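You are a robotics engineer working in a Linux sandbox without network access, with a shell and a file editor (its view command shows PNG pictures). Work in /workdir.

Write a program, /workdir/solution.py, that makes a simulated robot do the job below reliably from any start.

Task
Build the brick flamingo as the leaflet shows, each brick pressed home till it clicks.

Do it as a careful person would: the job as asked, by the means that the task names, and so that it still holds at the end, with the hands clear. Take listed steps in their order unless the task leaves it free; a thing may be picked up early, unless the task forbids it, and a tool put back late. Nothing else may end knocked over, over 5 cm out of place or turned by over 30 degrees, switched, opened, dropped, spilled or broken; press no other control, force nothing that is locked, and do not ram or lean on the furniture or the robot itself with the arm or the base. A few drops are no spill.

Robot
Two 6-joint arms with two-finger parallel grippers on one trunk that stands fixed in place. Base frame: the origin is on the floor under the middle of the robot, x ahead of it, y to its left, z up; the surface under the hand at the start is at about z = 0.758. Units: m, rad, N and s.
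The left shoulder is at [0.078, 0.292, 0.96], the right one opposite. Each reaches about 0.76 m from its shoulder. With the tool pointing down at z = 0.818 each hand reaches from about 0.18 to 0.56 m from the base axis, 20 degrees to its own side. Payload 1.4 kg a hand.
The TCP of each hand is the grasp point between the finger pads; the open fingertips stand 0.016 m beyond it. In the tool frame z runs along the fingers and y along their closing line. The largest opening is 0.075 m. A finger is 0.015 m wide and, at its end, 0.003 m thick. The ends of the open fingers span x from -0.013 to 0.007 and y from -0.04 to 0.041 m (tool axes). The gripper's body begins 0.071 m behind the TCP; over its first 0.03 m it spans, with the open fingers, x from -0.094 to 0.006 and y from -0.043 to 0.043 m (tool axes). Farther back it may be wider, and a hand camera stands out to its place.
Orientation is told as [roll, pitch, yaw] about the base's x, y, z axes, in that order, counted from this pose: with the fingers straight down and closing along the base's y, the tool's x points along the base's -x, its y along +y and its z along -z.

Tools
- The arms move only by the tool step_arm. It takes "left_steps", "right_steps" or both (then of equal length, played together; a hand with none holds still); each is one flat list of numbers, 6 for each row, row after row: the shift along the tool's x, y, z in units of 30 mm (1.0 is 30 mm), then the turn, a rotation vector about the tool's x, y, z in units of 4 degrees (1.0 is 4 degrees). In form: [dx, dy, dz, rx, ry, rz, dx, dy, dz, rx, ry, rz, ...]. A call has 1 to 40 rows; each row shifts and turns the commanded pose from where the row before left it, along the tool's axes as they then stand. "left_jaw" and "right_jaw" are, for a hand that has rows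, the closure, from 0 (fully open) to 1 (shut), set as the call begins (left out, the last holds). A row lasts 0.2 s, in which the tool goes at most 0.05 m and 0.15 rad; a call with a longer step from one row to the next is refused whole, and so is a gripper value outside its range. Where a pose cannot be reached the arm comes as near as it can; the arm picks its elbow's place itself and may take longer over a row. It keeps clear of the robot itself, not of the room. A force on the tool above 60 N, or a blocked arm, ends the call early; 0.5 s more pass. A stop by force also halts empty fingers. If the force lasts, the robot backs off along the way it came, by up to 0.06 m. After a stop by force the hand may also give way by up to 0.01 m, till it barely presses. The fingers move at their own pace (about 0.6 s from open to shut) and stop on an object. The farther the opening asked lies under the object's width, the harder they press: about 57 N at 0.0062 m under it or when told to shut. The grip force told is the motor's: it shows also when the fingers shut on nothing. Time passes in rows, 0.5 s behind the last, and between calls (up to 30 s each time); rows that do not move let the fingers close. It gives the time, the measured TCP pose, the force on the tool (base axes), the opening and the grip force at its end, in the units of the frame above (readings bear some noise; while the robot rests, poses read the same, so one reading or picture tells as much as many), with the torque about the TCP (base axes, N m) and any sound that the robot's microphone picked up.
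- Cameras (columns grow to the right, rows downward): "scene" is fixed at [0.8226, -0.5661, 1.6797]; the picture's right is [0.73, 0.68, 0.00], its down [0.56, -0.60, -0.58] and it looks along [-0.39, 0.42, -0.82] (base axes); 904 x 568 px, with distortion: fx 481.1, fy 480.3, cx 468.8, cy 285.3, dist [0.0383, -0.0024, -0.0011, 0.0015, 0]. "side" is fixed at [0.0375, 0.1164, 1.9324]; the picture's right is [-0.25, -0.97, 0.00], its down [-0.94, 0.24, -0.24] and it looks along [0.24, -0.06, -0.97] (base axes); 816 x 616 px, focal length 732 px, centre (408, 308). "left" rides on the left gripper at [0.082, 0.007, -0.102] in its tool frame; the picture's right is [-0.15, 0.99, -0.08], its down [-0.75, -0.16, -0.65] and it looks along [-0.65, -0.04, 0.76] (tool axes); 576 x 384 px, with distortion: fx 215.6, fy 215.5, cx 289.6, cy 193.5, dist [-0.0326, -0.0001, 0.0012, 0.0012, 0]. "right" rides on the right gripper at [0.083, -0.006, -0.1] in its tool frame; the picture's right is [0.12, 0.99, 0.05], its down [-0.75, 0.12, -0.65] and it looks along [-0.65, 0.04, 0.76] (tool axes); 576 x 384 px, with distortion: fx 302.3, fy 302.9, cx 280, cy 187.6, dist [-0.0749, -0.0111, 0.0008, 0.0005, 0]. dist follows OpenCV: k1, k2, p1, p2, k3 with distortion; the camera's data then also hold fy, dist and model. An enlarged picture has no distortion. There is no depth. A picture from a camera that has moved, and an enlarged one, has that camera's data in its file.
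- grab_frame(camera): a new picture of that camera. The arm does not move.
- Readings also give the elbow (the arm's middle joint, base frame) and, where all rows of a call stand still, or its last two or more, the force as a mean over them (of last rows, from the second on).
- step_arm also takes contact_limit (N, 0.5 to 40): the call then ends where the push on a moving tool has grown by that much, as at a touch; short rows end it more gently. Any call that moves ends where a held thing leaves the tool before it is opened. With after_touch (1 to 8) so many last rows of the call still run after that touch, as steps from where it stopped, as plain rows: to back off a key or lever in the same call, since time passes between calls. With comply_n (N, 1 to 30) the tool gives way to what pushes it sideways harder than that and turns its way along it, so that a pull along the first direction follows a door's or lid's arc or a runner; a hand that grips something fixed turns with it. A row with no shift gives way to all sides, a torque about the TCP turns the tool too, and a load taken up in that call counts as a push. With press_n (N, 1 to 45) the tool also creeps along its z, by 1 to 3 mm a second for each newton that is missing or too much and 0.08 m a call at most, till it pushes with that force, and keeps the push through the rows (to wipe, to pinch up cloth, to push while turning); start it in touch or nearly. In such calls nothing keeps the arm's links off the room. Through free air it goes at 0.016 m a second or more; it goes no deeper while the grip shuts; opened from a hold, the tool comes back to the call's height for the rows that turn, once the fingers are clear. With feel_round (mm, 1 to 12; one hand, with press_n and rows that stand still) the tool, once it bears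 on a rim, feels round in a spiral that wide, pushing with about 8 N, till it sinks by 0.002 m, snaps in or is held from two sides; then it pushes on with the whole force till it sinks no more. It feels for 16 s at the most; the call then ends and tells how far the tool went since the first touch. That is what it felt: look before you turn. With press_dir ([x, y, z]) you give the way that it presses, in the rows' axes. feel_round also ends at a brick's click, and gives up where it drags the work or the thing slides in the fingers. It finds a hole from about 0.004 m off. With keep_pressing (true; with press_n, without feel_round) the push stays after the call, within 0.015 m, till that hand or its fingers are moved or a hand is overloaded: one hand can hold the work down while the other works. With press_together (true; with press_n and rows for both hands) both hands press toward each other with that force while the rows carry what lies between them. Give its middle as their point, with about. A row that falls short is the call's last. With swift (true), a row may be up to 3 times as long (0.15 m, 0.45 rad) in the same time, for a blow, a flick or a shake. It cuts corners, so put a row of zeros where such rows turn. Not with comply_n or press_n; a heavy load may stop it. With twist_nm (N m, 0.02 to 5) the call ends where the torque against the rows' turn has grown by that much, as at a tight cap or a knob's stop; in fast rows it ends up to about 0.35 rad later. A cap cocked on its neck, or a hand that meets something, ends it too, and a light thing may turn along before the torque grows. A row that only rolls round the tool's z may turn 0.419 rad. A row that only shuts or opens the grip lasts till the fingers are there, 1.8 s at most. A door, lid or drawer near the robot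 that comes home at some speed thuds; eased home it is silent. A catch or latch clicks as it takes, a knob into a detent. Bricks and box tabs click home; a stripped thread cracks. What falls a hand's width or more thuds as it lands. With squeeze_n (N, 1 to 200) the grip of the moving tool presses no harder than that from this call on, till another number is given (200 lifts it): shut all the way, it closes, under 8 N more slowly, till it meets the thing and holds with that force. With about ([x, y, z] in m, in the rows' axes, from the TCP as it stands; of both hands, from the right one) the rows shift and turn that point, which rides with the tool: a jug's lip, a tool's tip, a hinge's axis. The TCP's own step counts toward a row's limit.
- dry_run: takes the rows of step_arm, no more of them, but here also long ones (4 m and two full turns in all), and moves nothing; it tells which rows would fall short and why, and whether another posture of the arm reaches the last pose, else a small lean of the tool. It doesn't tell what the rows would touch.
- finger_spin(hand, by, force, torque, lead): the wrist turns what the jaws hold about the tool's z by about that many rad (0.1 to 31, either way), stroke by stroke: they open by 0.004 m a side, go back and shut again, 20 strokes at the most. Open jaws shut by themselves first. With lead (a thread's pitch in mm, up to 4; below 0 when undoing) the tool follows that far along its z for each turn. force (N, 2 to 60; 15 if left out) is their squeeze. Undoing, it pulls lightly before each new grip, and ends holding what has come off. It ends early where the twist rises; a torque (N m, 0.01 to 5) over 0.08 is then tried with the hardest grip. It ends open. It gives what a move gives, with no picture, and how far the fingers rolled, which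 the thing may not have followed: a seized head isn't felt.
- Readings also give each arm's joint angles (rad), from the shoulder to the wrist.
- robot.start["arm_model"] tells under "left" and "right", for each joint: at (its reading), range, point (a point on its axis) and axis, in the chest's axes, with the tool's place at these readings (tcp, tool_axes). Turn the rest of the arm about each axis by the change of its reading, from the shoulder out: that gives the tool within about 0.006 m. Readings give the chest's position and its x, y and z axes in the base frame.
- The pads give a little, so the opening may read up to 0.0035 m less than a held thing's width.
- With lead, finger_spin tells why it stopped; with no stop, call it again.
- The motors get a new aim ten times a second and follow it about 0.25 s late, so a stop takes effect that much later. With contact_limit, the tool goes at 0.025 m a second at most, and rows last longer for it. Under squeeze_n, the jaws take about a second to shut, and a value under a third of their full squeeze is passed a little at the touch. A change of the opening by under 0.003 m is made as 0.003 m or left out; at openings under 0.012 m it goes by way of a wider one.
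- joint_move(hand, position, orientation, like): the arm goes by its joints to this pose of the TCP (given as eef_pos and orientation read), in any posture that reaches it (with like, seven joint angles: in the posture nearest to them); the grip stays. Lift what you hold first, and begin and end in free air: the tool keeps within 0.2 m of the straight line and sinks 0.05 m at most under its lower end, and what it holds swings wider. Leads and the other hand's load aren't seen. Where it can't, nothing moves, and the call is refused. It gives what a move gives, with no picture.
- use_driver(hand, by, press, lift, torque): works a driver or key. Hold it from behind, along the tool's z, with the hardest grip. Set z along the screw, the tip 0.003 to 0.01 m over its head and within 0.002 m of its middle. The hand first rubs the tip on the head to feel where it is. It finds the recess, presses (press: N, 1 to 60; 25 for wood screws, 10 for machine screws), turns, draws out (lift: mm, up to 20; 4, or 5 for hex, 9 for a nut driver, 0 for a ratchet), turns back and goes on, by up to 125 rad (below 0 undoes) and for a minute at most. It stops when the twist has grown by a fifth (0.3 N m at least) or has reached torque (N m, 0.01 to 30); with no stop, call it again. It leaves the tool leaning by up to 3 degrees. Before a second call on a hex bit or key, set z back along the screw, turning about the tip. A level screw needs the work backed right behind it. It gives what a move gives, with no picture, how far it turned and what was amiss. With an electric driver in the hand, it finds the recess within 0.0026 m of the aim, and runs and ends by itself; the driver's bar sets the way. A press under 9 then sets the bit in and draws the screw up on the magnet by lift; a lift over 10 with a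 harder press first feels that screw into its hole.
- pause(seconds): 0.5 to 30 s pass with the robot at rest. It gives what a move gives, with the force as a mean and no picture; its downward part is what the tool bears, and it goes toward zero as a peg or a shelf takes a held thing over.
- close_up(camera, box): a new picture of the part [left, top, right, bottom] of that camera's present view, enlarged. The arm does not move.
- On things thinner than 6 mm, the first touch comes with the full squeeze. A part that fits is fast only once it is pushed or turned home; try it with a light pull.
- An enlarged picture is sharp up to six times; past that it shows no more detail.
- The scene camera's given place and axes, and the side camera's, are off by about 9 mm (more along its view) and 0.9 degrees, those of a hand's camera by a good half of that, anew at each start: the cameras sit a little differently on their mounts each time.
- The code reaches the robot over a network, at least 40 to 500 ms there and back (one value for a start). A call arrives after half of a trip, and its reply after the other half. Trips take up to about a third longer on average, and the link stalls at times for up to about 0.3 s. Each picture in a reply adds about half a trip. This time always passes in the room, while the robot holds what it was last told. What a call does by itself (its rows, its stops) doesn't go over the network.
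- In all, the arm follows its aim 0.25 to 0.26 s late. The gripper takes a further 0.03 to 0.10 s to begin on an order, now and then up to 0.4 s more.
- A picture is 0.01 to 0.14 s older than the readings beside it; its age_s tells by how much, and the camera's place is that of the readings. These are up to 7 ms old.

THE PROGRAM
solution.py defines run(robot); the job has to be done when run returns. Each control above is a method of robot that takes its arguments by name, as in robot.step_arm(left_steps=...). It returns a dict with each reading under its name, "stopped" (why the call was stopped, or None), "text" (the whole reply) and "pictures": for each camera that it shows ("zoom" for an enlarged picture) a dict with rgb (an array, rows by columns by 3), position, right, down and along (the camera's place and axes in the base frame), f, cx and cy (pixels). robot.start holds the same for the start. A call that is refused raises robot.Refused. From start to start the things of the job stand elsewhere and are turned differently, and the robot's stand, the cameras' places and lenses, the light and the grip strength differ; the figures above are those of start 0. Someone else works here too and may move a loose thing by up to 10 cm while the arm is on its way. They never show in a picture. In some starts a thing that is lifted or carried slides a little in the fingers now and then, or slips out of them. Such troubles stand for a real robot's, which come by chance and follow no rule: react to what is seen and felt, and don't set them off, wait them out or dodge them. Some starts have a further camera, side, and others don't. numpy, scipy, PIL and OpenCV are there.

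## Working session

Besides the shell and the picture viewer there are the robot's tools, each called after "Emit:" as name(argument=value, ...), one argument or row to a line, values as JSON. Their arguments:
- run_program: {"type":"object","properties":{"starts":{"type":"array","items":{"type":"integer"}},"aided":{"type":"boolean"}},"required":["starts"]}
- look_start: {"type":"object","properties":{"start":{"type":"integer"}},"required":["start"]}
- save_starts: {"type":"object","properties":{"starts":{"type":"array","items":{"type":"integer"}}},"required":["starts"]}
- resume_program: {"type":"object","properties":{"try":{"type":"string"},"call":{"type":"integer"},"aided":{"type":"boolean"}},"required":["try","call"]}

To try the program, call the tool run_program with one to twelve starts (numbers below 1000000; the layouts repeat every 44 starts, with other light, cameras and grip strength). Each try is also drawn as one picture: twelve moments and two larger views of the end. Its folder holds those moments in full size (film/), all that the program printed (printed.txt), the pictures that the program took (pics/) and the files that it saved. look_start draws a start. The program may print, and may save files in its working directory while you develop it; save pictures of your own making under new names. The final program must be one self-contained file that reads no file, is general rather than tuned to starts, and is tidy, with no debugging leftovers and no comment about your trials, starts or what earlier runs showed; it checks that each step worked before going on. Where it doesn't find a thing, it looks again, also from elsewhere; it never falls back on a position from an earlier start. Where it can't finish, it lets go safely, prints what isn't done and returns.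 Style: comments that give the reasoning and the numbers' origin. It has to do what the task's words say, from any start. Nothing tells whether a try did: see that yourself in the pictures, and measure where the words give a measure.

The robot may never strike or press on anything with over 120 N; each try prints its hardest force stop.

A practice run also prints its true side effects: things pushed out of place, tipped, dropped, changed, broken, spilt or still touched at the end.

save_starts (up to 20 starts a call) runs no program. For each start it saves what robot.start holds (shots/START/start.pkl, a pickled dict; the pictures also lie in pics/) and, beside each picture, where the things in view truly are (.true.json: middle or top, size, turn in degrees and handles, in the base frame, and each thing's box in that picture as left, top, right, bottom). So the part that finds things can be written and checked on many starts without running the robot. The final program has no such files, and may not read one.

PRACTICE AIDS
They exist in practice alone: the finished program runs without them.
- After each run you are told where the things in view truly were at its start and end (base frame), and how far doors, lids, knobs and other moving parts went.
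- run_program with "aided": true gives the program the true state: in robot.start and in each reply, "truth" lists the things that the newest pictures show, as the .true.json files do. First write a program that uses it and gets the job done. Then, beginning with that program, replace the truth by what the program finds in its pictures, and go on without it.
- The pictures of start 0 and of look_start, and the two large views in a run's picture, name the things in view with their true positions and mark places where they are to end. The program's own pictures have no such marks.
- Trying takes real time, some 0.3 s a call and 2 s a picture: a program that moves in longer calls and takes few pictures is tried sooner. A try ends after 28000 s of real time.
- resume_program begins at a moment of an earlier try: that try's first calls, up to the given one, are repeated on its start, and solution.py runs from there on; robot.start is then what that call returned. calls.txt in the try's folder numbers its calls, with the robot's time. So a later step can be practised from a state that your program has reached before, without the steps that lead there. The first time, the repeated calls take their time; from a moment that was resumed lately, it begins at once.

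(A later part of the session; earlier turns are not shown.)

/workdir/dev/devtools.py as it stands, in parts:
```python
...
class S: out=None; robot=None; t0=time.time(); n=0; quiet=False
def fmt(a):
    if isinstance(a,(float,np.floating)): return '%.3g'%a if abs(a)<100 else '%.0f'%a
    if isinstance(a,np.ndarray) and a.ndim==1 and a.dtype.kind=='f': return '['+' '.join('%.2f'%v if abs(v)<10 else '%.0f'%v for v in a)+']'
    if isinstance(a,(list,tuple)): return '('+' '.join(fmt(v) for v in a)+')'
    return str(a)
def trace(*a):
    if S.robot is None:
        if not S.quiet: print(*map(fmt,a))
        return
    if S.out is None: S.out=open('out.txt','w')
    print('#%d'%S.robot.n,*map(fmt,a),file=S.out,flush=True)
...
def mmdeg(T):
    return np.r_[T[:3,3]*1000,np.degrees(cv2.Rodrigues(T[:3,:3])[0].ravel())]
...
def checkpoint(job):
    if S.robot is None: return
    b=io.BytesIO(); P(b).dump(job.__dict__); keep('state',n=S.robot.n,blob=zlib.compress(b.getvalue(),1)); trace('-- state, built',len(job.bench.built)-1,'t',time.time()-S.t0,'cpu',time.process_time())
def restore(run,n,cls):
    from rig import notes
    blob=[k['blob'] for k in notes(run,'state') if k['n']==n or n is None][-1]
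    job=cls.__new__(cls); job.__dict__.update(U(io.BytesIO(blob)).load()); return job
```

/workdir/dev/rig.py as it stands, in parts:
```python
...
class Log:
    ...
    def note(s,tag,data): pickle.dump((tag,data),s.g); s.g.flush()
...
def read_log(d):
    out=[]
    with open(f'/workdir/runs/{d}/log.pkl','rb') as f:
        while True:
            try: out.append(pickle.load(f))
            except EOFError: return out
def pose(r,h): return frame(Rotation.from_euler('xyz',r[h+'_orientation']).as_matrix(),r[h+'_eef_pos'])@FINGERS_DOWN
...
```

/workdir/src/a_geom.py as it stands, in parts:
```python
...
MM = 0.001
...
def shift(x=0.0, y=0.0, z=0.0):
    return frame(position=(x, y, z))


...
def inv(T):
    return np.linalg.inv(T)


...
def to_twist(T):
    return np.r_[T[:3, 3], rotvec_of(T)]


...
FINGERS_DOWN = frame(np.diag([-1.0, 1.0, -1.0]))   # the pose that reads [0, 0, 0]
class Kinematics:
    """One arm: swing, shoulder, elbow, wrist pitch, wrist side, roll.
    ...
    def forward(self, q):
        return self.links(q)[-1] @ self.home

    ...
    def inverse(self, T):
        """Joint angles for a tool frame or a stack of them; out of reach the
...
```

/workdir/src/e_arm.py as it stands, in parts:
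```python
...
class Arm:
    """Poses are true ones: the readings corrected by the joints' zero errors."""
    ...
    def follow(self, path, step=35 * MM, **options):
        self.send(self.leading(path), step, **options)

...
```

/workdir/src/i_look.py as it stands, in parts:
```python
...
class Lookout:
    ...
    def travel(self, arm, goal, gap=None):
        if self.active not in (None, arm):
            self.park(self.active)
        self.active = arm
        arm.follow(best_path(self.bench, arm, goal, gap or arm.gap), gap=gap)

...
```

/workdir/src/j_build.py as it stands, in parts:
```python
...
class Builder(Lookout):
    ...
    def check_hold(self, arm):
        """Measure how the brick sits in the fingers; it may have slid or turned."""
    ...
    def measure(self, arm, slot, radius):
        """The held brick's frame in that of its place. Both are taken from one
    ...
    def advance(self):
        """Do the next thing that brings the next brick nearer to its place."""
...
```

```bash
cd /workdir && cat runs/018*/out.txt
```

```text
#11 r2 0 mean [4.72 -11 -8.16 4.21 8.63 8.13 3.55 1.67 4.79] sd [0.94 2.59 2.51 2.56 1.70 2.54 0.38 0.38 0.58]
#11 r2 1 mean [5.18 -13 -9.27 -41 8.06 8.43 11 7.06 6.64] sd [1.16 6.55 15 4.84 2.31 1.58 2.51 0.70 2.07]
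#20 r4 0 mean [5.57 -12 -4.49 1.40 7.72 6.28 3.15 1.99 4.26] sd [0.91 2.81 3.91 2.94 1.90 1.46 0.53 0.21 0.27]
#20 r4 1 mean [4.39 -18 5.87 -44 7.09 7.17 9.47 6.04 5.13] sd [0.52 2.87 8.18 4.05 2.25 1.16 1.16 0.31 1.55]
#29 r10 0 mean [3.54 -11 4.80 -6.37 9.50 8.62 1.72 1.94 1.92] sd [0.77 2.90 4.13 3.75 1.92 1.49 0.53 0.26 0.97]
#29 r10 1 mean [3.81 -11 -4.34 -41 7.76 10 10 5.99 4.36] sd [0.79 5.64 12 2.78 1.77 1.35 2.53 0.81 2.19]
#38 e2 0 mean [4.37 -12 26 -11 6.66 6.99 -4.12 3.45 -1.94] sd [1.51 2.50 2.34 1.84 2.70 2.84 0.47 0.34 0.48]
#38 e2 1 mean [2.60 -4.99 -10 -43 9.77 9.83 12 6.16 3.05] sd [0.92 10 18 3.11 2.03 2.00 2.47 0.94 1.02]
#47 e6 0 mean [4.05 -14 32 -14 9.87 9.70 -4.87 4.01 -2.58] sd [0.85 2.49 2.56 2.86 1.62 3.11 0.70 0.20 0.38]
#47 e6 1 mean [2.65 0.48 -16 -43 10 10 12 6.42 1.76] sd [1.65 6.22 14 3.85 2.25 1.60 2.40 0.78 1.33]
#56 d1 0 mean [0.88 -4.40 27 -20 -0.28 -0.03 -3.79 1.34 -4.54] sd [1.06 1.38 1.94 1.92 1.36 1.56 0.60 0.47 0.33]
#56 d1 1 mean [-0.22 13 -17 -43 3.24 0.92 12 4.19 -3.77] sd [1.27 7.88 12 4.92 1.36 1.53 1.18 0.81 2.10]
#65 d1long 0 mean [-1.10 -3.45 26 -22 -0.35 1.51 -3.40 0.50 -4.80] sd [1.75 1.54 1.53 1.79 1.15 2.18 0.58 0.65 0.26]
#65 d1long 1 mean [-0.59 21 -34 -42 3.26 1.57 15 4.72 -3.50] sd [0.77 5.03 13 5.24 1.18 1.10 2.48 0.50 2.59]
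#74 d2 0 mean [0.26 -2.87 25 -22 -0.08 0.85 -2.67 0.80 -4.71] sd [1.15 1.24 2.72 1.89 1.45 1.84 0.82 0.66 0.38]
#74 d2 1 mean [-0.58 31 -58 -43 3.39 1.01 18 5.96 -3.05] sd [0.54 4.67 17 2.68 1.38 1.85 2.77 0.85 3.09]
#83 d3 0 mean [1.46 -2.07 23 -20 -0.79 0.29 -2.51 1.05 -4.50] sd [0.94 2.41 2.89 1.22 1.26 1.70 0.57 0.38 0.44]
#83 d3 1 mean [-0.40 34 -59 -42 2.66 1.31 18 5.84 -4.04] sd [0.63 5.12 12 3.38 0.95 0.90 2.38 0.90 2.52]
#11 r2 0 mean [3.90 -12 -7.62 3.81 7.95 6.50 3.45 1.38 4.99] sd [1.00 3.12 3.30 2.62 2.17 2.28 0.39 0.37 0.45]
#11 r2 1 mean [4.96 -21 13 -5.39 7.50 8.94 -0.72 3.10 6.62] sd [0.58 4.32 8.83 5.03 1.28 1.58 0.81 0.34 2.83]
#20 r4 0 mean [3.34 -12 -4.13 1.76 9.28 6.41 2.81 1.61 4.23] sd [1.04 3.11 3.65 3.19 1.68 1.81 0.52 0.29 0.36]
#20 r4 1 mean [4.27 -12 3.63 1.50 8.46 9.05 -1.12 2.80 4.75] sd [0.89 3.86 13 6.91 2.32 2.05 1.07 0.30 2.23]
#29 r10 0 mean [2.45 -13 6.17 -7.38 9.01 9.04 1.54 1.53 2.16] sd [1.21 1.13 5.28 4.59 2.72 2.32 0.72 0.28 1.25]
#29 r10 1 mean [3.77 -13 6.45 -2.14 9.80 10 -0.78 2.86 4.38] sd [0.69 6.38 14 7.62 2.36 1.92 0.64 0.60 1.77]
#38 e2 0 mean [2.57 -14 28 -12 8.71 8.47 -4.51 3.28 -1.70] sd [0.58 2.29 3.05 2.47 1.71 1.38 0.49 0.25 0.59]
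#38 e2 1 mean [3.64 -12 6.48 -1.43 11 10 -1.06 2.87 3.90] sd [0.91 5.35 12 5.83 1.99 2.00 0.89 0.44 1.45]
#47 e6 0 mean [3.53 -15 31 -12 8.67 8.10 -5.19 3.79 -2.02] sd [0.88 1.03 1.54 2.07 0.98 1.71 0.50 0.28 0.38]
#47 e6 1 mean [2.62 -0.35 -9.58 6.22 11 9.64 -0.47 2.64 2.56] sd [0.76 6.47 9.59 4.66 2.03 2.77 0.99 0.27 1.78]
#56 d1 0 mean [0.78 -4.99 25 -18 -0.14 -1.15 -3.72 1.36 -4.06] sd [0.82 0.80 1.55 1.55 1.33 1.50 0.43 0.29 0.31]
#56 d1 1 mean [0.48 6.23 -3.90 2.00 1.22 2.50 -0.38 0.22 -1.86] sd [0.57 3.34 9.02 5.88 1.24 1.22 1.11 0.28 2.58]
#65 d1long 0 mean [-1.59 -4.32 25 -20 0.38 0.89 -3.42 0.50 -4.36] sd [1.41 1.51 1.66 1.11 0.65 1.37 0.51 0.52 0.36]
#65 d1long 1 mean [0.08 9.84 -4.48 -0.79 2.44 1.68 0.05 0.41 -3.45] sd [0.74 4.63 16 8.10 1.42 1.64 1.32 0.61 3.28]
#74 d2 0 mean [0.59 -3.11 26 -21 -0.28 -1.36 -3.57 1.24 -4.92] sd [0.83 1.62 2.09 1.87 1.34 1.06 0.45 0.27 0.49]
#74 d2 1 mean [0.54 17 -32 14 0.39 0.70 1.44 0.75 -0.34] sd [0.80 4.19 14 6.86 1.28 1.66 1.00 0.36 2.35]
#83 d3 0 mean [1.63 -5.92 25 -21 -0.60 -2.66 -2.66 1.32 -3.77] sd [0.64 2.01 1.95 2.38 1.23 1.08 0.69 0.24 0.50]
#83 d3 1 mean [0.93 16 -25 10.00 -0.56 1.94 1.01 0.58 -1.58] sd [0.78 5.27 16 7.96 1.29 1.34 1.26 0.53 2.82]
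```

```bash
cd /workdir
grep -n "state" runs/017_start9/out.txt | head -3
cat > solution.py <<'X'
import os; os.environ['OMP_NUM_THREADS']=os.environ['OPENBLAS_NUM_THREADS']='1'
import sys; sys.path.insert(0,'/workdir/dev')
from rig import Log
import devtools, pickle
from j_build import *
class Done(Exception): pass
class B(Builder):
    def attach(self,arm,slot):
        bench, brick, step = self.bench, arm.held, len(self.bench.built)
        goal=lambda h: bench.plate @ shift(z=h) @ slot @ inv(brick.pose)
        self.travel(arm, goal(LIFT)); self.check_hold(arm); self.measure(arm, slot, 7 * MM)
        checkpoint(self)
        H=11*MM
        q=arm.kin.inverse(goal(H+4*MM))-arm.offsets
        def rows(path):
            aims=arm.kin.forward(np.vstack([arm.sent,path])); arm.sent=path[-1]
            arm.note(arm.robot.step_arm(**{arm.hand+'_steps':np.array([to_twist(T)/ROW_UNITS for T in inv(aims[:-1])@aims[1:]]).ravel().tolist()}))
        V=np.array([0,-45,-75,110,0,0])*1e-3; L=np.array([18,0,0,0,36,36])*1e-3
        for n in (4,8):
            v=np.r_[.5,1,1,1,np.linspace(1,0,n+1)[1:]]; l=np.r_[0,1,1,.5,np.zeros(n)]
            for i in range(9):
                rows(q+np.outer(v,V)+np.outer(l,L))
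                off=self.measure(arm,slot,5*MM)
                trace('n',n,mmdeg(off),'resid',(arm.read-q)*1000,'read',arm.pose[:3,3]/MM%10)
                if i in (0,1,5): q=q+arm.kin.inverse(arm.pose@brick.pose@inv(off)@shift(z=H)@inv(brick.pose))-arm.joints
        raise Done
def run(robot):
    robot=devtools.S.robot=Log(robot); robot.n=117
    b=devtools.restore('017_start9',117,B)
    try: b.advance()
    except Done: pass
X
```

```text
34:#117 -- state, built 0 t 126 cpu 19.9
95:#194 -- state, built 0 t 313 cpu 26
```

Emit:
resume_program(
  try="017_start9",
  call=117,
)

```text
start 9: the program crashed; ended at 136 s after 0 calls; force stops 0; side effects: none; picture: runs/019_start9/film.png
truly, at the start (base frame, m): light blue base plate middle [0.412, 0.054, 0.767], turned -94.0 degrees; light green two-by-two building plate middle [0.375, 0.296, 0.772], turned 152.0 degrees; orange round brick middle [0.329, 0.317, 0.778], turned -146.0 degrees; orange round brick middle [0.238, 0.269, 0.773], turned 121.0 degrees; orange round brick middle [0.281, -0.427, 0.773], turned 144.0 degrees; orange round brick middle [0.481, -0.064, 0.773], turned -72.0 degrees; pink two-by-six brick middle [0.451, 0.268, 0.778], turned 105.0 degrees; pink two-by-four brick middle [0.462, -0.314, 0.778], turned 180.0 degrees; white two-by-two sloped brick middle [0.532, 0.346, 0.773], turned -149.0 degrees; pink round brick middle [0.241, 0.473, 0.773], turned -93.0 degrees; red two-by-two sloped brick middle [0.386, -0.234, 0.778], turned -90.0 degrees; pink round brick middle [0.463, -0.138, 0.778], turned 24.0 degrees; pink two-by-three brick middle [0.32, -0.062, 0.773], turned -2.0 degrees; white one-by-two brick middle [0.357, 0.227, 0.778], turned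 79.0 degrees; black two-by-two sloped brick middle [0.259, 0.083, 0.773], turned 175.0 degrees; pink two-by-two building plate middle [0.262, -0.006, 0.767], turned 39.0 degrees
truly, at the end (base frame, m): light blue base plate middle [0.412, 0.054, 0.767], turned -94.0 degrees; light green two-by-two building plate middle [0.375, 0.296, 0.772], turned 152.0 degrees; orange round brick middle [0.329, 0.317, 0.778], turned -146.0 degrees; orange round brick middle [0.238, 0.269, 0.773], turned 121.0 degrees; orange round brick middle [0.281, -0.427, 0.773], turned 144.0 degrees; orange round brick middle [0.481, -0.064, 0.773], turned -72.0 degrees; pink two-by-six brick middle [0.451, 0.268, 0.778], turned 105.0 degrees; pink two-by-four brick middle [0.462, -0.314, 0.778], turned 180.0 degrees; white two-by-two sloped brick middle [0.532, 0.346, 0.773], turned -149.0 degrees; pink round brick middle [0.241, 0.473, 0.773], turned -93.0 degrees; red two-by-two sloped brick middle [0.386, -0.234, 0.778], turned -90.0 degrees; pink round brick middle [0.463, -0.138, 0.778], turned 24.0 degrees; pink two-by-three brick middle [0.32, -0.062, 0.773], turned -2.0 degrees; white one-by-two brick middle [0.357, 0.227, 0.778], turned 79.0 degrees; black two-by-two sloped brick middle [0.259, 0.083, 0.773], turned 175.0 degrees; pink two-by-two building plate middle [0.262, -0.006, 0.767], turned 39.0 degrees
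Traceback (most recent call last):
  File "solution.py", line 29, in run
    b=devtools.restore('017_start9',117,B)
  File "/workdir/dev/devtools.py", line 36, in restore
    job=cls.__new__(cls); job.__dict__.update(U(io.BytesIO(blob)).load()); return job
                                              ~~~~~~~~~~~~~~~~~~~~~~~~^^
_pickle.UnpicklingError: invalid load key, 'x'.
```

```bash
cd /workdir && grep -v measure runs/019*/out.txt | cut -c1-200
```

```text
grep: runs/019*/out.txt: No such file or directory
```

```bash
cd /workdir && sed -i 's/U(io.BytesIO(blob))/U(io.BytesIO(zlib.decompress(blob)))/' dev/devtools.py && python3 -c "
import sys; sys.path.insert(0,'dev')
import rig,devtools
from j_build import *
b=devtools.restore('017_start9',117,Builder); print(len(b.bench.loose))"
```

```text
15
```

Emit:
resume_program(
  try="017_start9",
  call=117,
)

```text
start 9: the program ran to its end; ended at 204 s after 49 calls; force stops 0; side effects: flamingo is still touched; picture: runs/020_start9/film.png
truly, at the start (base frame, m): light blue base plate middle [0.412, 0.054, 0.767], turned -94.0 degrees; light green two-by-two building plate middle [0.375, 0.296, 0.772], turned 152.0 degrees; orange round brick middle [0.329, 0.317, 0.778], turned -146.0 degrees; orange round brick middle [0.238, 0.269, 0.773], turned 121.0 degrees; orange round brick middle [0.281, -0.427, 0.773], turned 144.0 degrees; orange round brick middle [0.481, -0.064, 0.773], turned -72.0 degrees; pink two-by-six brick middle [0.451, 0.268, 0.778], turned 105.0 degrees; pink two-by-four brick middle [0.462, -0.314, 0.778], turned 180.0 degrees; white two-by-two sloped brick middle [0.532, 0.346, 0.773], turned -149.0 degrees; pink round brick middle [0.241, 0.473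, 0.773], turned -93.0 degrees; red two-by-two sloped brick middle [0.386, -0.234, 0.778], turned -90.0 degrees; pink round brick middle [0.463, -0.138, 0.778], turned 24.0 degrees; pink two-by-three brick middle [0.32, -0.062, 0.773], turned -2.0 degrees; white one-by-two brick middle [0.357, 0.227, 0.778], turned 79.0 degrees; black two-by-two sloped brick middle [0.259, 0.083, 0.773], turned 175.0 degrees; pink two-by-two building plate middle [0.262, -0.006, 0.767], turned 39.0 degrees
truly, at the end (base frame, m): light blue base plate middle [0.412, 0.054, 0.767], turned -94.0 degrees; light green two-by-two building plate middle [0.442, -0.012, 0.789], turned -4.0 degrees; orange round brick middle [0.329, 0.316, 0.778], turned -146.0 degrees; orange round brick middle [0.238, 0.269, 0.773], turned 121.0 degrees; orange round brick middle [0.281, -0.427, 0.773], turned 144.0 degrees; orange round brick middle [0.481, -0.064, 0.773], turned -72.0 degrees; pink two-by-six brick middle [0.451, 0.268, 0.778], turned 105.0 degrees; pink two-by-four brick middle [0.462, -0.314, 0.778], turned 180.0 degrees; white two-by-two sloped brick middle [0.532, 0.346, 0.773], turned -149.0 degrees; pink round brick middle [0.241, 0.473, 0.773], turned -93.0 degrees; red two-by-two sloped brick middle [0.386, -0.234, 0.778], turned -90.0 degrees; pink round brick middle [0.463, -0.138, 0.778], turned 24.0 degrees; pink two-by-three brick middle [0.32, -0.062, 0.773], turned -2.0 degrees; white one-by-two brick middle [0.357, 0.226, 0.778], turned 79.0 degrees; black two-by-two sloped brick middle [0.259, 0.083, 0.773], turned 175.0 degrees; pink two-by-two building plate middle [0.262, -0.006, 0.767], turned 39.0 degrees
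```

```bash
cd /workdir && grep -v measure runs/020*/out.txt | cut -c1-200
```

```text
#117 search done, missing ()
#117 plan (1.29)
#117 pick left green 2x2 plate [374 297 761] lean 0 pad [0.00 0.00 9.50] [0.10 0.52 0.47 -0.98 -0.00 0.97]
#119    again green 2x2 plate 0.942 True [2.27 -0.13 0.75] 0.864 ((green 2x2 plate 217)) 217
#121    down 0.878 [-0.51 -1.22 -0.69] [-1.34 1.03 2.70]
#122    settled [-0.78 0.32 0.39]
#125    hold 0.768 1
#125    held [-0.03 0.52 -0.63 -0.24 1.01 0.78] 30.8
#125 deliver [1.27 inf inf inf] inf
#127    build ((0.984 1.07))
#129    hold 0.848 1
#130 -- state, built 0 t 19.3 cpu 1.87
#132 n 4 [1.38 -2.97 22 -1.12 -0.10 0.35] resid [3.88 -23 16 -10 6.02 3.45] read [9.62 6.86 5.35]
#134 n 4 [0.11 0.91 13 0.26 -0.25 -0.06] resid [2.59 -17 -1.72 8.38 6.11 4.40] read [5.79 5.86 5.92]
#136 n 4 [-2.08 -1.73 13 -0.04 0.55 -0.35] resid [2.72 -25 6.43 -5.44 2.67 4.47] read [8.12 3.64 5.54]
#138 n 4 [0.18 -0.07 8.51 0.09 -0.02 0.02] resid [2.31 -16 6.84 1.36 7.67 4.70] read [6.26 6.28 1.74]
#140 n 4 [1.36 0.28 8.95 0.74 -0.18 -0.20] resid [3.99 -12 -1.21 9.03 5.83 6.91] read [6.18 7.00 1.81]
#142 n 4 [0.15 -0.51 10 0.12 -0.01 0.13] resid [4.06 -10 -13 15 4.08 4.85] read [7.06 5.87 3.51]
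#144 n 4 [0.74 1.36 8.11 0.14 -0.26 -0.03] resid [1.94 -15 8.24 1.90 7.34 7.29] read [4.86 6.61 1.14]
#146 n 4 [-0.49 1.29 8.92 0.30 -0.03 -0.04] resid [3.42 -7.81 -10 13 1.57 7.65] read [5.46 5.70 2.10]
#148 n 4 [-0.90 0.54 12 0.09 0.21 0.08] resid [2.17 -16 -8.23 12 3.11 9.06] read [5.85 4.77 5.53]
#150 n 8 [0.13 1.66 8.35 0.22 -0.17 -0.07] resid [1.81 -9.73 -2.03 9.48 5.44 6.33] read [4.66 6.31 1.22]
#152 n 8 [-0.24 -0.37 13 -0.10 0.03 -0.13] resid [1.53 -16 0.45 8.26 7.13 4.48] read [6.97 5.75 6.36]
#154 n 8 [-1.63 -1.20 13 0.06 0.24 -0.50] resid [0.62 -16 -10 11 6.66 3.20] read [7.94 4.12 6.66]
#156 n 8 [-1.07 -1.88 12 -0.07 0.18 -0.07] resid [1.69 -7.10 -22 16 6.89 8.09] read [8.24 4.43 5.35]
#158 n 8 [-0.76 -1.30 13 0.23 0.05 0.01] resid [1.85 -9.95 -16 16 5.72 9.85] read [7.35 5.05 5.33]
#160 n 8 [0.26 -0.32 9.79 0.15 -0.27 0.07] resid [2.16 4.79 -34 30 8.18 5.44] read [6.98 6.36 2.92]
#162 n 8 [-0.80 -0.86 13 0.51 0.26 -0.33] resid [2.91 -3.15 -28 23 3.90 5.94] read [7.45 4.95 6.13]
#164 n 8 [-0.55 -1.08 14 0.31 0.39 -0.35] resid [2.91 -3.48 -29 25 3.90 5.94] read [7.46 4.95 6.73]
#166 n 8 [-1.22 -2.09 15 -0.08 0.35 -0.48] resid [2.38 -3.09 -36 27 7.11 2.61] read [8.55 4.41 8.16]
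```

```bash
cd /workdir && cat > /tmp/a.py <<'X'
import sys; sys.path.insert(0,'/workdir/dev')
from rig import *
from devtools import fmt
import re
L=read_log('020_start9'); st=read_log('017_start9')[0][2]
kin=Kinematics(st['arm_model']['left'],st['chest position'])
print(st['arm_model']['left']['axis'])
for name,k,r in L:
    if name=='step_arm' and r['n']>=131:
        j=np.array(r['left_joint angles'])[[0,1,3,4,5,6]]; q=kin.inverse(pose(r,'left'))
        j=(j-np.array([0,0,1,1,1,0])*np.pi/2)*[-1,1,1,1,-1,1]
        print(r['n'],np.round(j*1000).astype(int),fmt((q-j)*1000),fmt((kin.forward(j)-pose(r,'left'))[:3,3]*1000),r['time_s'],r['left_wrist_force'])
print()
L=read_log('018_start9')
for name,k,r in L[3:30]:
        j=np.array(r['left_joint angles'])[[0,1,3,4,5,6]]; q=kin.inverse(pose(r,'left'))
        j=(j-np.array([0,0,1,1,1,0])*np.pi/2)*[-1,1,1,1,-1,1]
        print(r['n'],np.round(j*1000).astype(int),fmt((q-j)*1000),fmt((kin.forward(j)-pose(r,'left'))[:3,3]*1000),r['time_s'],r['left_wrist_force'])
X
python3 /tmp/a.py
```

```text
[[0.0, 0.0, -1.0], [-0.0114, 0.9999, 0.0], [0.0, 0.0, 0.0], [-0.0114, 0.9999, 0.0], [-0.0114, 0.9999, 0.0], [0.9999, 0.0114, 0.0001], [-0.0002, 0.0029, 1.0]]
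131 [-742 1178 -892 -290   23 -873] [-0.13 3.41 -4.82 3.52 -46 0.02] [5.37 5.66 1.99] 154.8 [3.7, -2.1, 0.6]
133 [-745 1211 -917 -274   39 -878] [0.39 1.04 -2.43 0.73 -76 0.93] [8.34 9.32 2.52] 157.2 [-6.0, 6.1, 0.7]
135 [-744 1197 -894 -306   40 -876] [0.76 0.32 2.40 -0.61 -81 -1.17] [9.23 9.30 3.45] 159.7 [-0.3, -0.4, 1.4]
137 [-744 1208 -896 -297   37 -876] [0.35 -2.02 4.81 -2.81 -73 -0.94] [8.29 8.65 2.69] 162.1 [-9.3, 8.3, 0.0]
139 [-742 1208 -896 -295   39 -876] [0.03 1.98 -3.24 2.87 -77 1.28] [8.86 9.28 2.73] 164.5 [-5.7, 5.7, 0.8]
141 [-742 1211 -910 -288   40 -878] [0.10 1.25 -1.20 1.54 -80 1.22] [9.21 9.54 2.97] 167.0 [-7.0, 7.6, 1.2]
143 [-745 1203 -882 -304   35 -876] [-0.35 -3.04 5.48 -2.47 -70 0.76] [8.34 8.48 2.24] 169.4 [-7.2, 6.7, 0.3]
145 [-745 1206 -894 -297   40 -874] [1.13 0.91 -1.01 1.15 -81 -0.88] [8.90 9.36 2.90] 171.8 [-8.2, 7.6, -0.2]
147 [-745 1199 -894 -295   40 -874] [-0.12 -0.27 1.02 -1.28 -79 0.53] [8.98 9.82 2.83] 174.2 [-2.0, 2.3, 1.0]
149 [-745 1206 -889 -297   37 -876] [-0.48 -1.02 2.22 -1.89 -74 -0.20] [8.51 9.26 2.59] 177.5 [-9.2, 8.4, -0.2]
151 [-744 1199 -896 -293   37 -880] [0.15 -1.16 2.02 -1.58 -72 1.36] [8.13 8.80 2.42] 180.8 [2.8, -1.9, 0.7]
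153 [-744 1201 -903 -297   37 -878] [-0.39 -0.68 2.04 0.62 -73 -0.01] [8.82 8.77 2.62] 184.0 [5.3, -4.9, 1.2]
155 [-742 1210 -913 -290   37 -874] [-1.32 -1.14 0.65 -0.89 -73 0.87] [8.53 9.64 2.12] 187.2 [3.4, -2.6, 0.4]
157 [-744 1210 -913 -286   39 -873] [0.84 -3.98 6.52 -5.03 -76 1.63] [8.30 9.16 2.32] 190.6 [-7.1, 7.1, -0.2]
159 [-744 1220 -923 -276   35 -876] [1.15 0.76 -1.50 -0.45 -70 0.23] [7.31 8.36 2.41] 193.8 [-8.2, 8.3, 0.4]
161 [-742 1201 -899 -295   42 -876] [-0.16 -2.15 2.71 -2.08 -83 -0.40] [9.29 10 2.48] 197.0 [3.0, -1.9, 1.5]
163 [-742 1199 -899 -293   42 -876] [-0.16 -0.48 0.99 -2.02 -83 -0.40] [9.17 10 2.88] 200.3 [-4.2, 4.9, 0.6]
165 [-742 1199 -906 -292   39 -880] [-0.68 -0.09 1.56 -0.70 -77 0.27] [9.04 9.57 2.95] 203.6 [1.6, -0.1, 0.9]

3 [-279  403  221 -655  -10  295] [0.92 1.53 -0.10 1.99 21 -1.03] [-0.47 -3.74 0.64] 5.7 [-0.3, 0.4, 1.8]
4 [-279  410  221 -639  -16  286] [-0.83 0.38 0.68 0.34 31 0.85] [-0.98 -4.66 0.62] 7.3 [0.3, 0.1, 1.4]
5 [-278  398  234 -655  -16  290] [-0.83 1.11 -2.22 1.36 32 -0.24] [-1.70 -4.79 0.25] 8.9 [-0.4, -0.2, 1.3]
6 [-279  407  223 -653  -10  291] [-0.65 0.30 -0.59 0.76 20 0.58] [-0.84 -2.94 0.20] 10.4 [0.7, 0.1, 0.8]
7 [-278  405  230 -642  -12  291] [0.80 0.72 0.31 -0.19 24 0.21] [-1.07 -4.13 0.59] 12.0 [0.0, 0.4, 1.9]
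8 [-278  400  228 -651   -7  288] [-0.02 -0.03 0.46 0.12 14 -0.05] [-0.45 -2.21 0.25] 13.6 [0.6, -0.2, 2.2]
9 [-279  415  227 -649   -9  286] [0.57 -0.15 0.78 -1.25 17 1.42] [-0.86 -2.71 0.37] 15.2 [0.8, 0.3, 1.0]
10 [-279  407  225 -642   -2  286] [-0.15 -0.59 -1.39 -0.50 3.67 0.13] [-0.77 -0.33 -0.38] 16.7 [-1.8, 0.9, 1.0]
11 [-281  403  234 -655  -10  286] [-1.69 1.89 -0.82 0.29 22 1.66] [-0.89 -2.94 0.67] 18.3 [0.1, -0.7, 2.0]
12 [-281  398  235 -649   -3  281] [0.76 -0.21 1.04 -2.12 5.98 -0.80] [-0.52 -1.14 0.30] 20.4 [0.4, 0.7, 1.6]
13 [-281  405  225 -648   -9  293] [-0.46 -1.20 -0.46 0.30 19 0.41] [-1.02 -2.81 -0.22] 22.4 [1.3, 0.4, 1.7]
14 [-281  407  230 -658  -10  295] [-1.19 -0.33 2.07 -2.00 21 -0.88] [-0.66 -3.00 0.65] 24.4 [0.6, -0.8, 1.8]
15 [-279  415  227 -649   -9  295] [-0.99 -0.90 -0.02 -0.01 19 0.99] [-0.86 -2.61 -0.03] 26.4 [-0.3, 1.1, 2.6]
16 [-278  403  237 -651   -9  291] [-0.79 -0.60 -0.65 -0.12 18 1.78] [-1.04 -2.45 -0.07] 28.4 [1.5, 0.0, 1.7]
17 [-281  412  230 -646   -7  293] [0.38 -0.77 0.34 0.68 13 -0.38] [-0.46 -2.30 -0.02] 30.4 [0.1, 0.4, 2.6]
18 [-276  415  220 -642  -16  295] [0.08 -0.01 -0.05 -0.38 31 -0.07] [-1.51 -4.91 0.40] 32.4 [0.7, -0.3, 1.3]
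19 [-279  410  232 -644   -9  286] [-1.35 1.08 -1.05 1.23 19 0.36] [-0.68 -2.55 0.30] 34.3 [1.8, 0.2, 0.9]
20 [-279  410  228 -653   -9  297] [0.11 0.59 0.87 -0.69 19 0.86] [-0.69 -3.00 0.61] 36.3 [1.4, 0.2, 1.4]
21 [-283  408  232 -656  -10  286] [0.73 0.42 0.54 -1.22 20 0.24] [-1.07 -3.36 0.53] 39.5 [0.3, 0.6, 1.6]
22 [-279  403  241 -662  -14  286] [-0.64 1.57 -1.32 1.66 28 0.62] [-1.13 -4.28 0.50] 42.6 [0.0, 0.5, 2.0]
23 [-279  405  239 -656   -2  284] [-0.73 0.74 1.41 -0.72 3.09 0.72] [0.30 -0.31 0.56] 45.9 [-2.1, 0.7, 0.8]
24 [-279  403  235 -660  -10  295] [0.75 -1.11 1.51 -1.86 20 -0.83] [-1.05 -3.47 0.29] 49.1 [1.8, -0.1, 1.7]
25 [-279  403  241 -662  -14  295] [-0.53 0.92 -1.58 0.77 29 -0.51] [-1.53 -4.38 0.31] 52.2 [1.4, -0.2, 0.6]
26 [-278  403  244 -660  -16  286] [0.25 0.35 -1.06 -0.55 33 1.74] [-1.97 -5.09 0.33] 55.4 [0.1, -0.3, 1.9]
27 [-283  410  237 -656   -9  298] [0.49 0.10 -0.68 -0.52 18 1.50] [-1.24 -2.90 0.16] 58.6 [0.8, 0.0, 1.1]
28 [-283  401  242 -662   -3  291] [-0.10 2.01 -0.16 -0.12 6.18 1.05] [-0.17 -0.91 0.65] 61.7 [0.2, 0.7, 0.1]
29 [-281  403  253 -672  -10  293] [0.60 0.22 0.30 -1.66 21 1.36] [-1.27 -3.29 0.45] 65.0 [-1.0, 0.6, 1.0]
```

```bash
cd /workdir && sed -n '131,133p' runs/020_start9/calls.txt | cut -c1-600; cat > solution.py <<'X'
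import os; os.environ['OMP_NUM_THREADS']=os.environ['OPENBLAS_NUM_THREADS']='1'
import sys; sys.path.insert(0,'/workdir/dev')
from rig import Log
import devtools, pickle
from e_arm import *
def run(robot):
    robot=devtools.S.robot=Log(robot)
    arms=[Arm(robot,h) for h in('left','right')]
    T0=[shift(*p)@FINGERS_DOWN for p in [(.36,.292,.86),(.47,-.292,.84)]]
    for a,T in zip(arms,T0): a.follow([a.kin.inverse(T)])
    def both(tag,rows,**k):
        rows=np.array(rows,float).ravel().tolist()
        r=robot.step_arm(left_steps=rows,right_steps=rows,**k)
        out=[]
        for a,T in zip(arms,T0):
            a.note(r); out+=[(np.array(r[a.hand+'_eef_pos'])-T[:3,3])*1000,np.round(np.array(r[a.hand+'_joint angles'])[[0,1,3,4,5,6]]*1000).astype(int)]
        trace(tag,*out)
    Z=[0]*6
    for i in range(6): both('zero',[Z]*2)
    for i in range(4): both('zero20',[Z]*20)
    a=np.array([.3,.2,-.5,.4,.4,.4])
    loop=[a,a,Z,-a,-a]
    for i in range(24): both('loop',loop)
    for i in range(8): both('loopz',loop+[Z]*5)
    for i in range(3): both('fine',[[0,.004,0,0,0,.004]]*35+loop)
    for i in range(4): both('finer',[[0,.0004,0,0,0,.0004]]*35+loop)
X
```

```text
131 154.8 s step_arm
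132 154.9 s close_up
133 157.2 s step_arm
```

Emit:
run_program(
  starts=[9],
  aided=true,
)

```text
start 9: the program ran to its end; ended at 146 s after 51 calls; force stops 0; side effects: none; picture: runs/021_start9/film.png
truly, at the start (base frame, m): light blue base plate middle [0.412, 0.054, 0.767], turned -94.0 degrees; light green two-by-two building plate middle [0.375, 0.296, 0.772], turned 152.0 degrees; orange round brick middle [0.329, 0.317, 0.778], turned -146.0 degrees; orange round brick middle [0.238, 0.269, 0.773], turned 121.0 degrees; orange round brick middle [0.281, -0.427, 0.773], turned 144.0 degrees; orange round brick middle [0.481, -0.064, 0.773], turned -72.0 degrees; pink two-by-six brick middle [0.451, 0.268, 0.778], turned 105.0 degrees; pink two-by-four brick middle [0.462, -0.314, 0.778], turned 180.0 degrees; white two-by-two sloped brick middle [0.532, 0.346, 0.773], turned -149.0 degrees; pink round brick middle [0.241, 0.473, 0.773], turned -93.0 degrees; red two-by-two sloped brick middle [0.386, -0.234, 0.778], turned -90.0 degrees; pink round brick middle [0.463, -0.138, 0.778], turned 24.0 degrees; pink two-by-three brick middle [0.32, -0.062, 0.773], turned -2.0 degrees; white one-by-two brick middle [0.357, 0.227, 0.778], turned 79.0 degrees; black two-by-two sloped brick middle [0.259, 0.083, 0.773], turned 175.0 degrees; pink two-by-two building plate middle [0.262, -0.006, 0.767], turned 39.0 degrees
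truly, at the end (base frame, m): light blue base plate middle [0.412, 0.054, 0.767], turned -94.0 degrees; light green two-by-two building plate middle [0.375, 0.296, 0.772], turned 152.0 degrees; orange round brick middle [0.329, 0.317, 0.778], turned -146.0 degrees; orange round brick middle [0.238, 0.269, 0.773], turned 121.0 degrees; orange round brick middle [0.281, -0.427, 0.773], turned 144.0 degrees; orange round brick middle [0.481, -0.064, 0.773], turned -72.0 degrees; pink two-by-six brick middle [0.451, 0.268, 0.778], turned 105.0 degrees; pink two-by-four brick middle [0.462, -0.314, 0.778], turned 180.0 degrees; white two-by-two sloped brick middle [0.532, 0.346, 0.773], turned -149.0 degrees; pink round brick middle [0.241, 0.473, 0.773], turned -93.0 degrees; red two-by-two sloped brick middle [0.386, -0.234, 0.778], turned -90.0 degrees; pink round brick middle [0.463, -0.138, 0.778], turned 24.0 degrees; pink two-by-three brick middle [0.32, -0.062, 0.773], turned -2.0 degrees; white one-by-two brick middle [0.357, 0.227, 0.778], turned 79.0 degrees; black two-by-two sloped brick middle [0.259, 0.083, 0.773], turned 175.0 degrees; pink two-by-two building plate middle [0.262, -0.006, 0.767], turned 39.0 degrees
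```

```bash
cd /workdir && cat runs/021*/out.txt
```

```text
#3 zero [-1.20 -1.30 -1.70] [  28  368 1885  888 1573   26] [-0.50 0.60 -1.30] [  19  805 1264 1075 1573   19]
#4 zero [-1.20 -1.30 -1.70] [  28  368 1885  888 1573   26] [-0.50 0.60 -1.30] [  19  805 1264 1075 1573   19]
#5 zero [-1.20 -1.30 -1.70] [  28  368 1885  888 1573   26] [-0.50 0.60 -1.30] [  19  805 1264 1075 1573   19]
#6 zero [-1.20 -1.30 -1.70] [  28  368 1885  888 1573   26] [-0.50 0.60 -1.30] [  19  805 1264 1075 1573   19]
#7 zero [-1.20 -1.30 -1.70] [  28  368 1885  888 1573   26] [-0.50 0.60 -1.30] [  19  805 1264 1075 1573   19]
#8 zero [-1.20 -1.30 -1.70] [  28  368 1885  888 1573   26] [-0.40 0.70 -1.40] [  19  805 1264 1075 1573   19]
#9 zero20 [-1.20 -1.30 -1.70] [  28  368 1885  888 1573   26] [-0.40 0.70 -1.40] [  19  805 1264 1075 1573   19]
#10 zero20 [-1.20 -1.30 -1.70] [  28  368 1885  888 1573   26] [-0.40 0.70 -1.40] [  19  805 1264 1075 1573   19]
#11 zero20 [-1.20 -1.30 -1.70] [  28  368 1885  888 1573   26] [-0.40 0.70 -1.40] [  19  805 1264 1075 1573   19]
#12 zero20 [-1.20 -1.30 -1.70] [  28  368 1885  888 1573   26] [-0.40 0.70 -1.40] [  19  805 1264 1075 1573   19]
#13 loop [-0.90 -1.80 -1.90] [  28  372 1881  892 1569   24] [4.40 2.80 4.10] [  24  799 1248 1077 1574   30]
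#14 loop [-2.90 -3.10 -1.90] [  33  365 1890  890 1573   31] [2.10 1.40 3.20] [  21  796 1257 1077 1573   26]
#15 loop [-4.90 -4.30 -1.80] [  35  356 1901  887 1569   35] [1.40 -0.20 2.00] [  16  792 1267 1068 1569   24]
#16 loop [-6.10 -5.90 -2.00] [  40  356 1902  888 1569   38] [0.40 -1.50 1.80] [  16  785 1281 1059 1574   24]
#17 loop [-7.40 -7.10 -1.80] [  45  349 1911  883 1571   44] [-2.60 -1.80 1.20] [  14  780 1295 1058 1574   24]
#18 loop [-7.70 -7.80 -1.30] [  45  347 1913  883 1569   45] [-3.10 -3.50 1.50] [   9  773 1304 1051 1567   17]
#19 loop [-9.10 -9.90 -2.20] [  51  346 1918  881 1567   54] [-3.50 -5.00 1.90] [   7  764 1318 1040 1573   10]
#20 loop [-9.20 -11 -2.10] [  59  346 1920  881 1573   58] [-5.70 -6.60 0.60] [   3  764 1323 1042 1573    9]
#21 loop [-11 -13 -2.50] [  63  342 1925  881 1571   59] [-5.80 -8.20 2.30] [   0  757 1328 1038 1576    7]
#22 loop [-11 -14 -2.90] [  66  342 1927  878 1571   63] [-7.70 -10 0.70] [  -5  750 1347 1026 1573    5]
#23 loop [-14 -14 -2.40] [  66  332 1939  876 1567   65] [-8.20 -11 1.50] [  -7  752 1342 1033 1571   -2]
#24 loop [-16 -16 -2.60] [  72  330 1943  876 1567   72] [-8.20 -11 3.30] [  -7  740 1353 1025 1576   -2]
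#25 loop [-16 -17 -2.10] [  77  328 1944  878 1571   75] [-11 -14 2.50] [ -14  740 1360 1028 1571   -5]
#26 loop [-18 -20 -2.30] [  84  316 1960  867 1567   82] [-12 -15 1.30] [ -17  733 1375 1018 1569   -9]
#27 loop [-17 -21 -2.50] [  87  321 1953  871 1569   87] [-12 -17 2.40] [ -21  730 1377 1016 1571  -10]
#28 loop [-20 -22 -2.60] [  91  314 1963  869 1571   89] [-15 -17 0.50] [ -21  724 1395 1007 1571  -16]
#29 loop [-21 -23 -3.60] [  94  314 1969  866 1567   93] [-14 -19 3.10] [ -23  723 1386 1016 1576  -16]
#30 loop [-22 -24 -2.90] [  98  307 1974  864 1569   94] [-16 -19 1.90] [ -24  716 1403 1004 1574  -19]
#31 loop [-24 -26 -4.30] [ 103  304 1986  857 1566  103] [-17 -21 1.10] [ -28  714 1410 1002 1576  -19]
#32 loop [-24 -27 -3.30] [ 110  302 1983  860 1569  108] [-19 -22 1.50] [ -31  710 1415 1002 1574  -23]
#33 loop [-26 -29 -3.30] [ 115  295 1993  855 1569  113] [-20 -24 1.80] [ -37  702 1428  993 1571  -35]
#34 loop [-27 -30 -3.20] [ 117  293 1997  857 1566  117] [-22 -25 1.40] [ -40  695 1440  990 1571  -37]
#35 loop [-28 -31 -3.30] [ 122  293 1997  859 1567  126] [-22 -27 1.20] [ -44  695 1442  990 1571  -40]
#36 loop [-29 -33 -3.30] [ 127  290 1998  859 1571  127] [-25 -28 1.10] [ -45  684 1459  979 1573  -40]
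#37 loopz [-31 -33 -4.30] [ 129  281 2016  850 1566  127] [-26 -29 0.70] [ -49  684 1461  981 1574  -42]
#38 loopz [-32 -35 -4.00] [ 134  279 2016  852 1567  138] [-26 -31 1.80] [ -52  675 1470  976 1573  -42]
#39 loopz [-33 -36 -4.80] [ 136  283 2018  850 1564  138] [-28 -32 0.60] [ -56  675 1478  972 1573  -47]
#40 loopz [-34 -38 -3.90] [ 145  269 2030  843 1569  145] [-29 -33 -0.10] [ -58  674 1482  970 1574  -52]
#41 loopz [-35 -39 -4.40] [ 148  274 2026  848 1567  147] [-29 -34 1.20] [ -61  668 1485  969 1571  -52]
#42 loopz [-37 -41 -4.50] [ 157  269 2033  846 1569  154] [-32 -35 -1.10] [ -66  665 1501  958 1571  -58]
#43 loopz [-38 -41 -5.20] [ 155  265 2040  841 1562  154] [-31 -37 0.00] [ -70  661 1503  956 1571  -59]
#44 loopz [-39 -42 -4.40] [ 161  262 2042  843 1567  164] [-34 -38 -0.90] [ -72  660 1510  958 1574  -65]
#45 fine [-40 -40 -4.60] [ 157  260 2046  845 1567  147] [-35 -36 1.10] [ -65  644 1525  949 1578  -45]
#46 fine [-42 -39 -5.50] [ 154  251 2059  834 1566  131] [-37 -34 -0.50] [ -65  648 1531  951 1571  -33]
#47 fine [-42 -37 -5.10] [ 152  250 2061  836 1569  115] [-37 -31 -0.10] [ -59  642 1538  946 1574  -16]
#48 finer [-44 -37 -5.00] [ 157  246 2066  836 1571  115] [-38 -32 -0.10] [ -63  635 1548  939 1571  -19]
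#49 finer [-46 -39 -5.00] [ 161  236 2077  831 1567  122] [-40 -34 -0.40] [ -65  639 1545  946 1576  -21]
#50 finer [-46 -41 -5.40] [ 169  237 2077  833 1571  131] [-41 -36 -0.50] [ -70  627 1562  930 1574  -30]
#51 finer [-47 -41 -5.30] [ 168  239 2077  836 1569  131] [-42 -37 -1.80] [ -75  628 1566  932 1571  -33]
```

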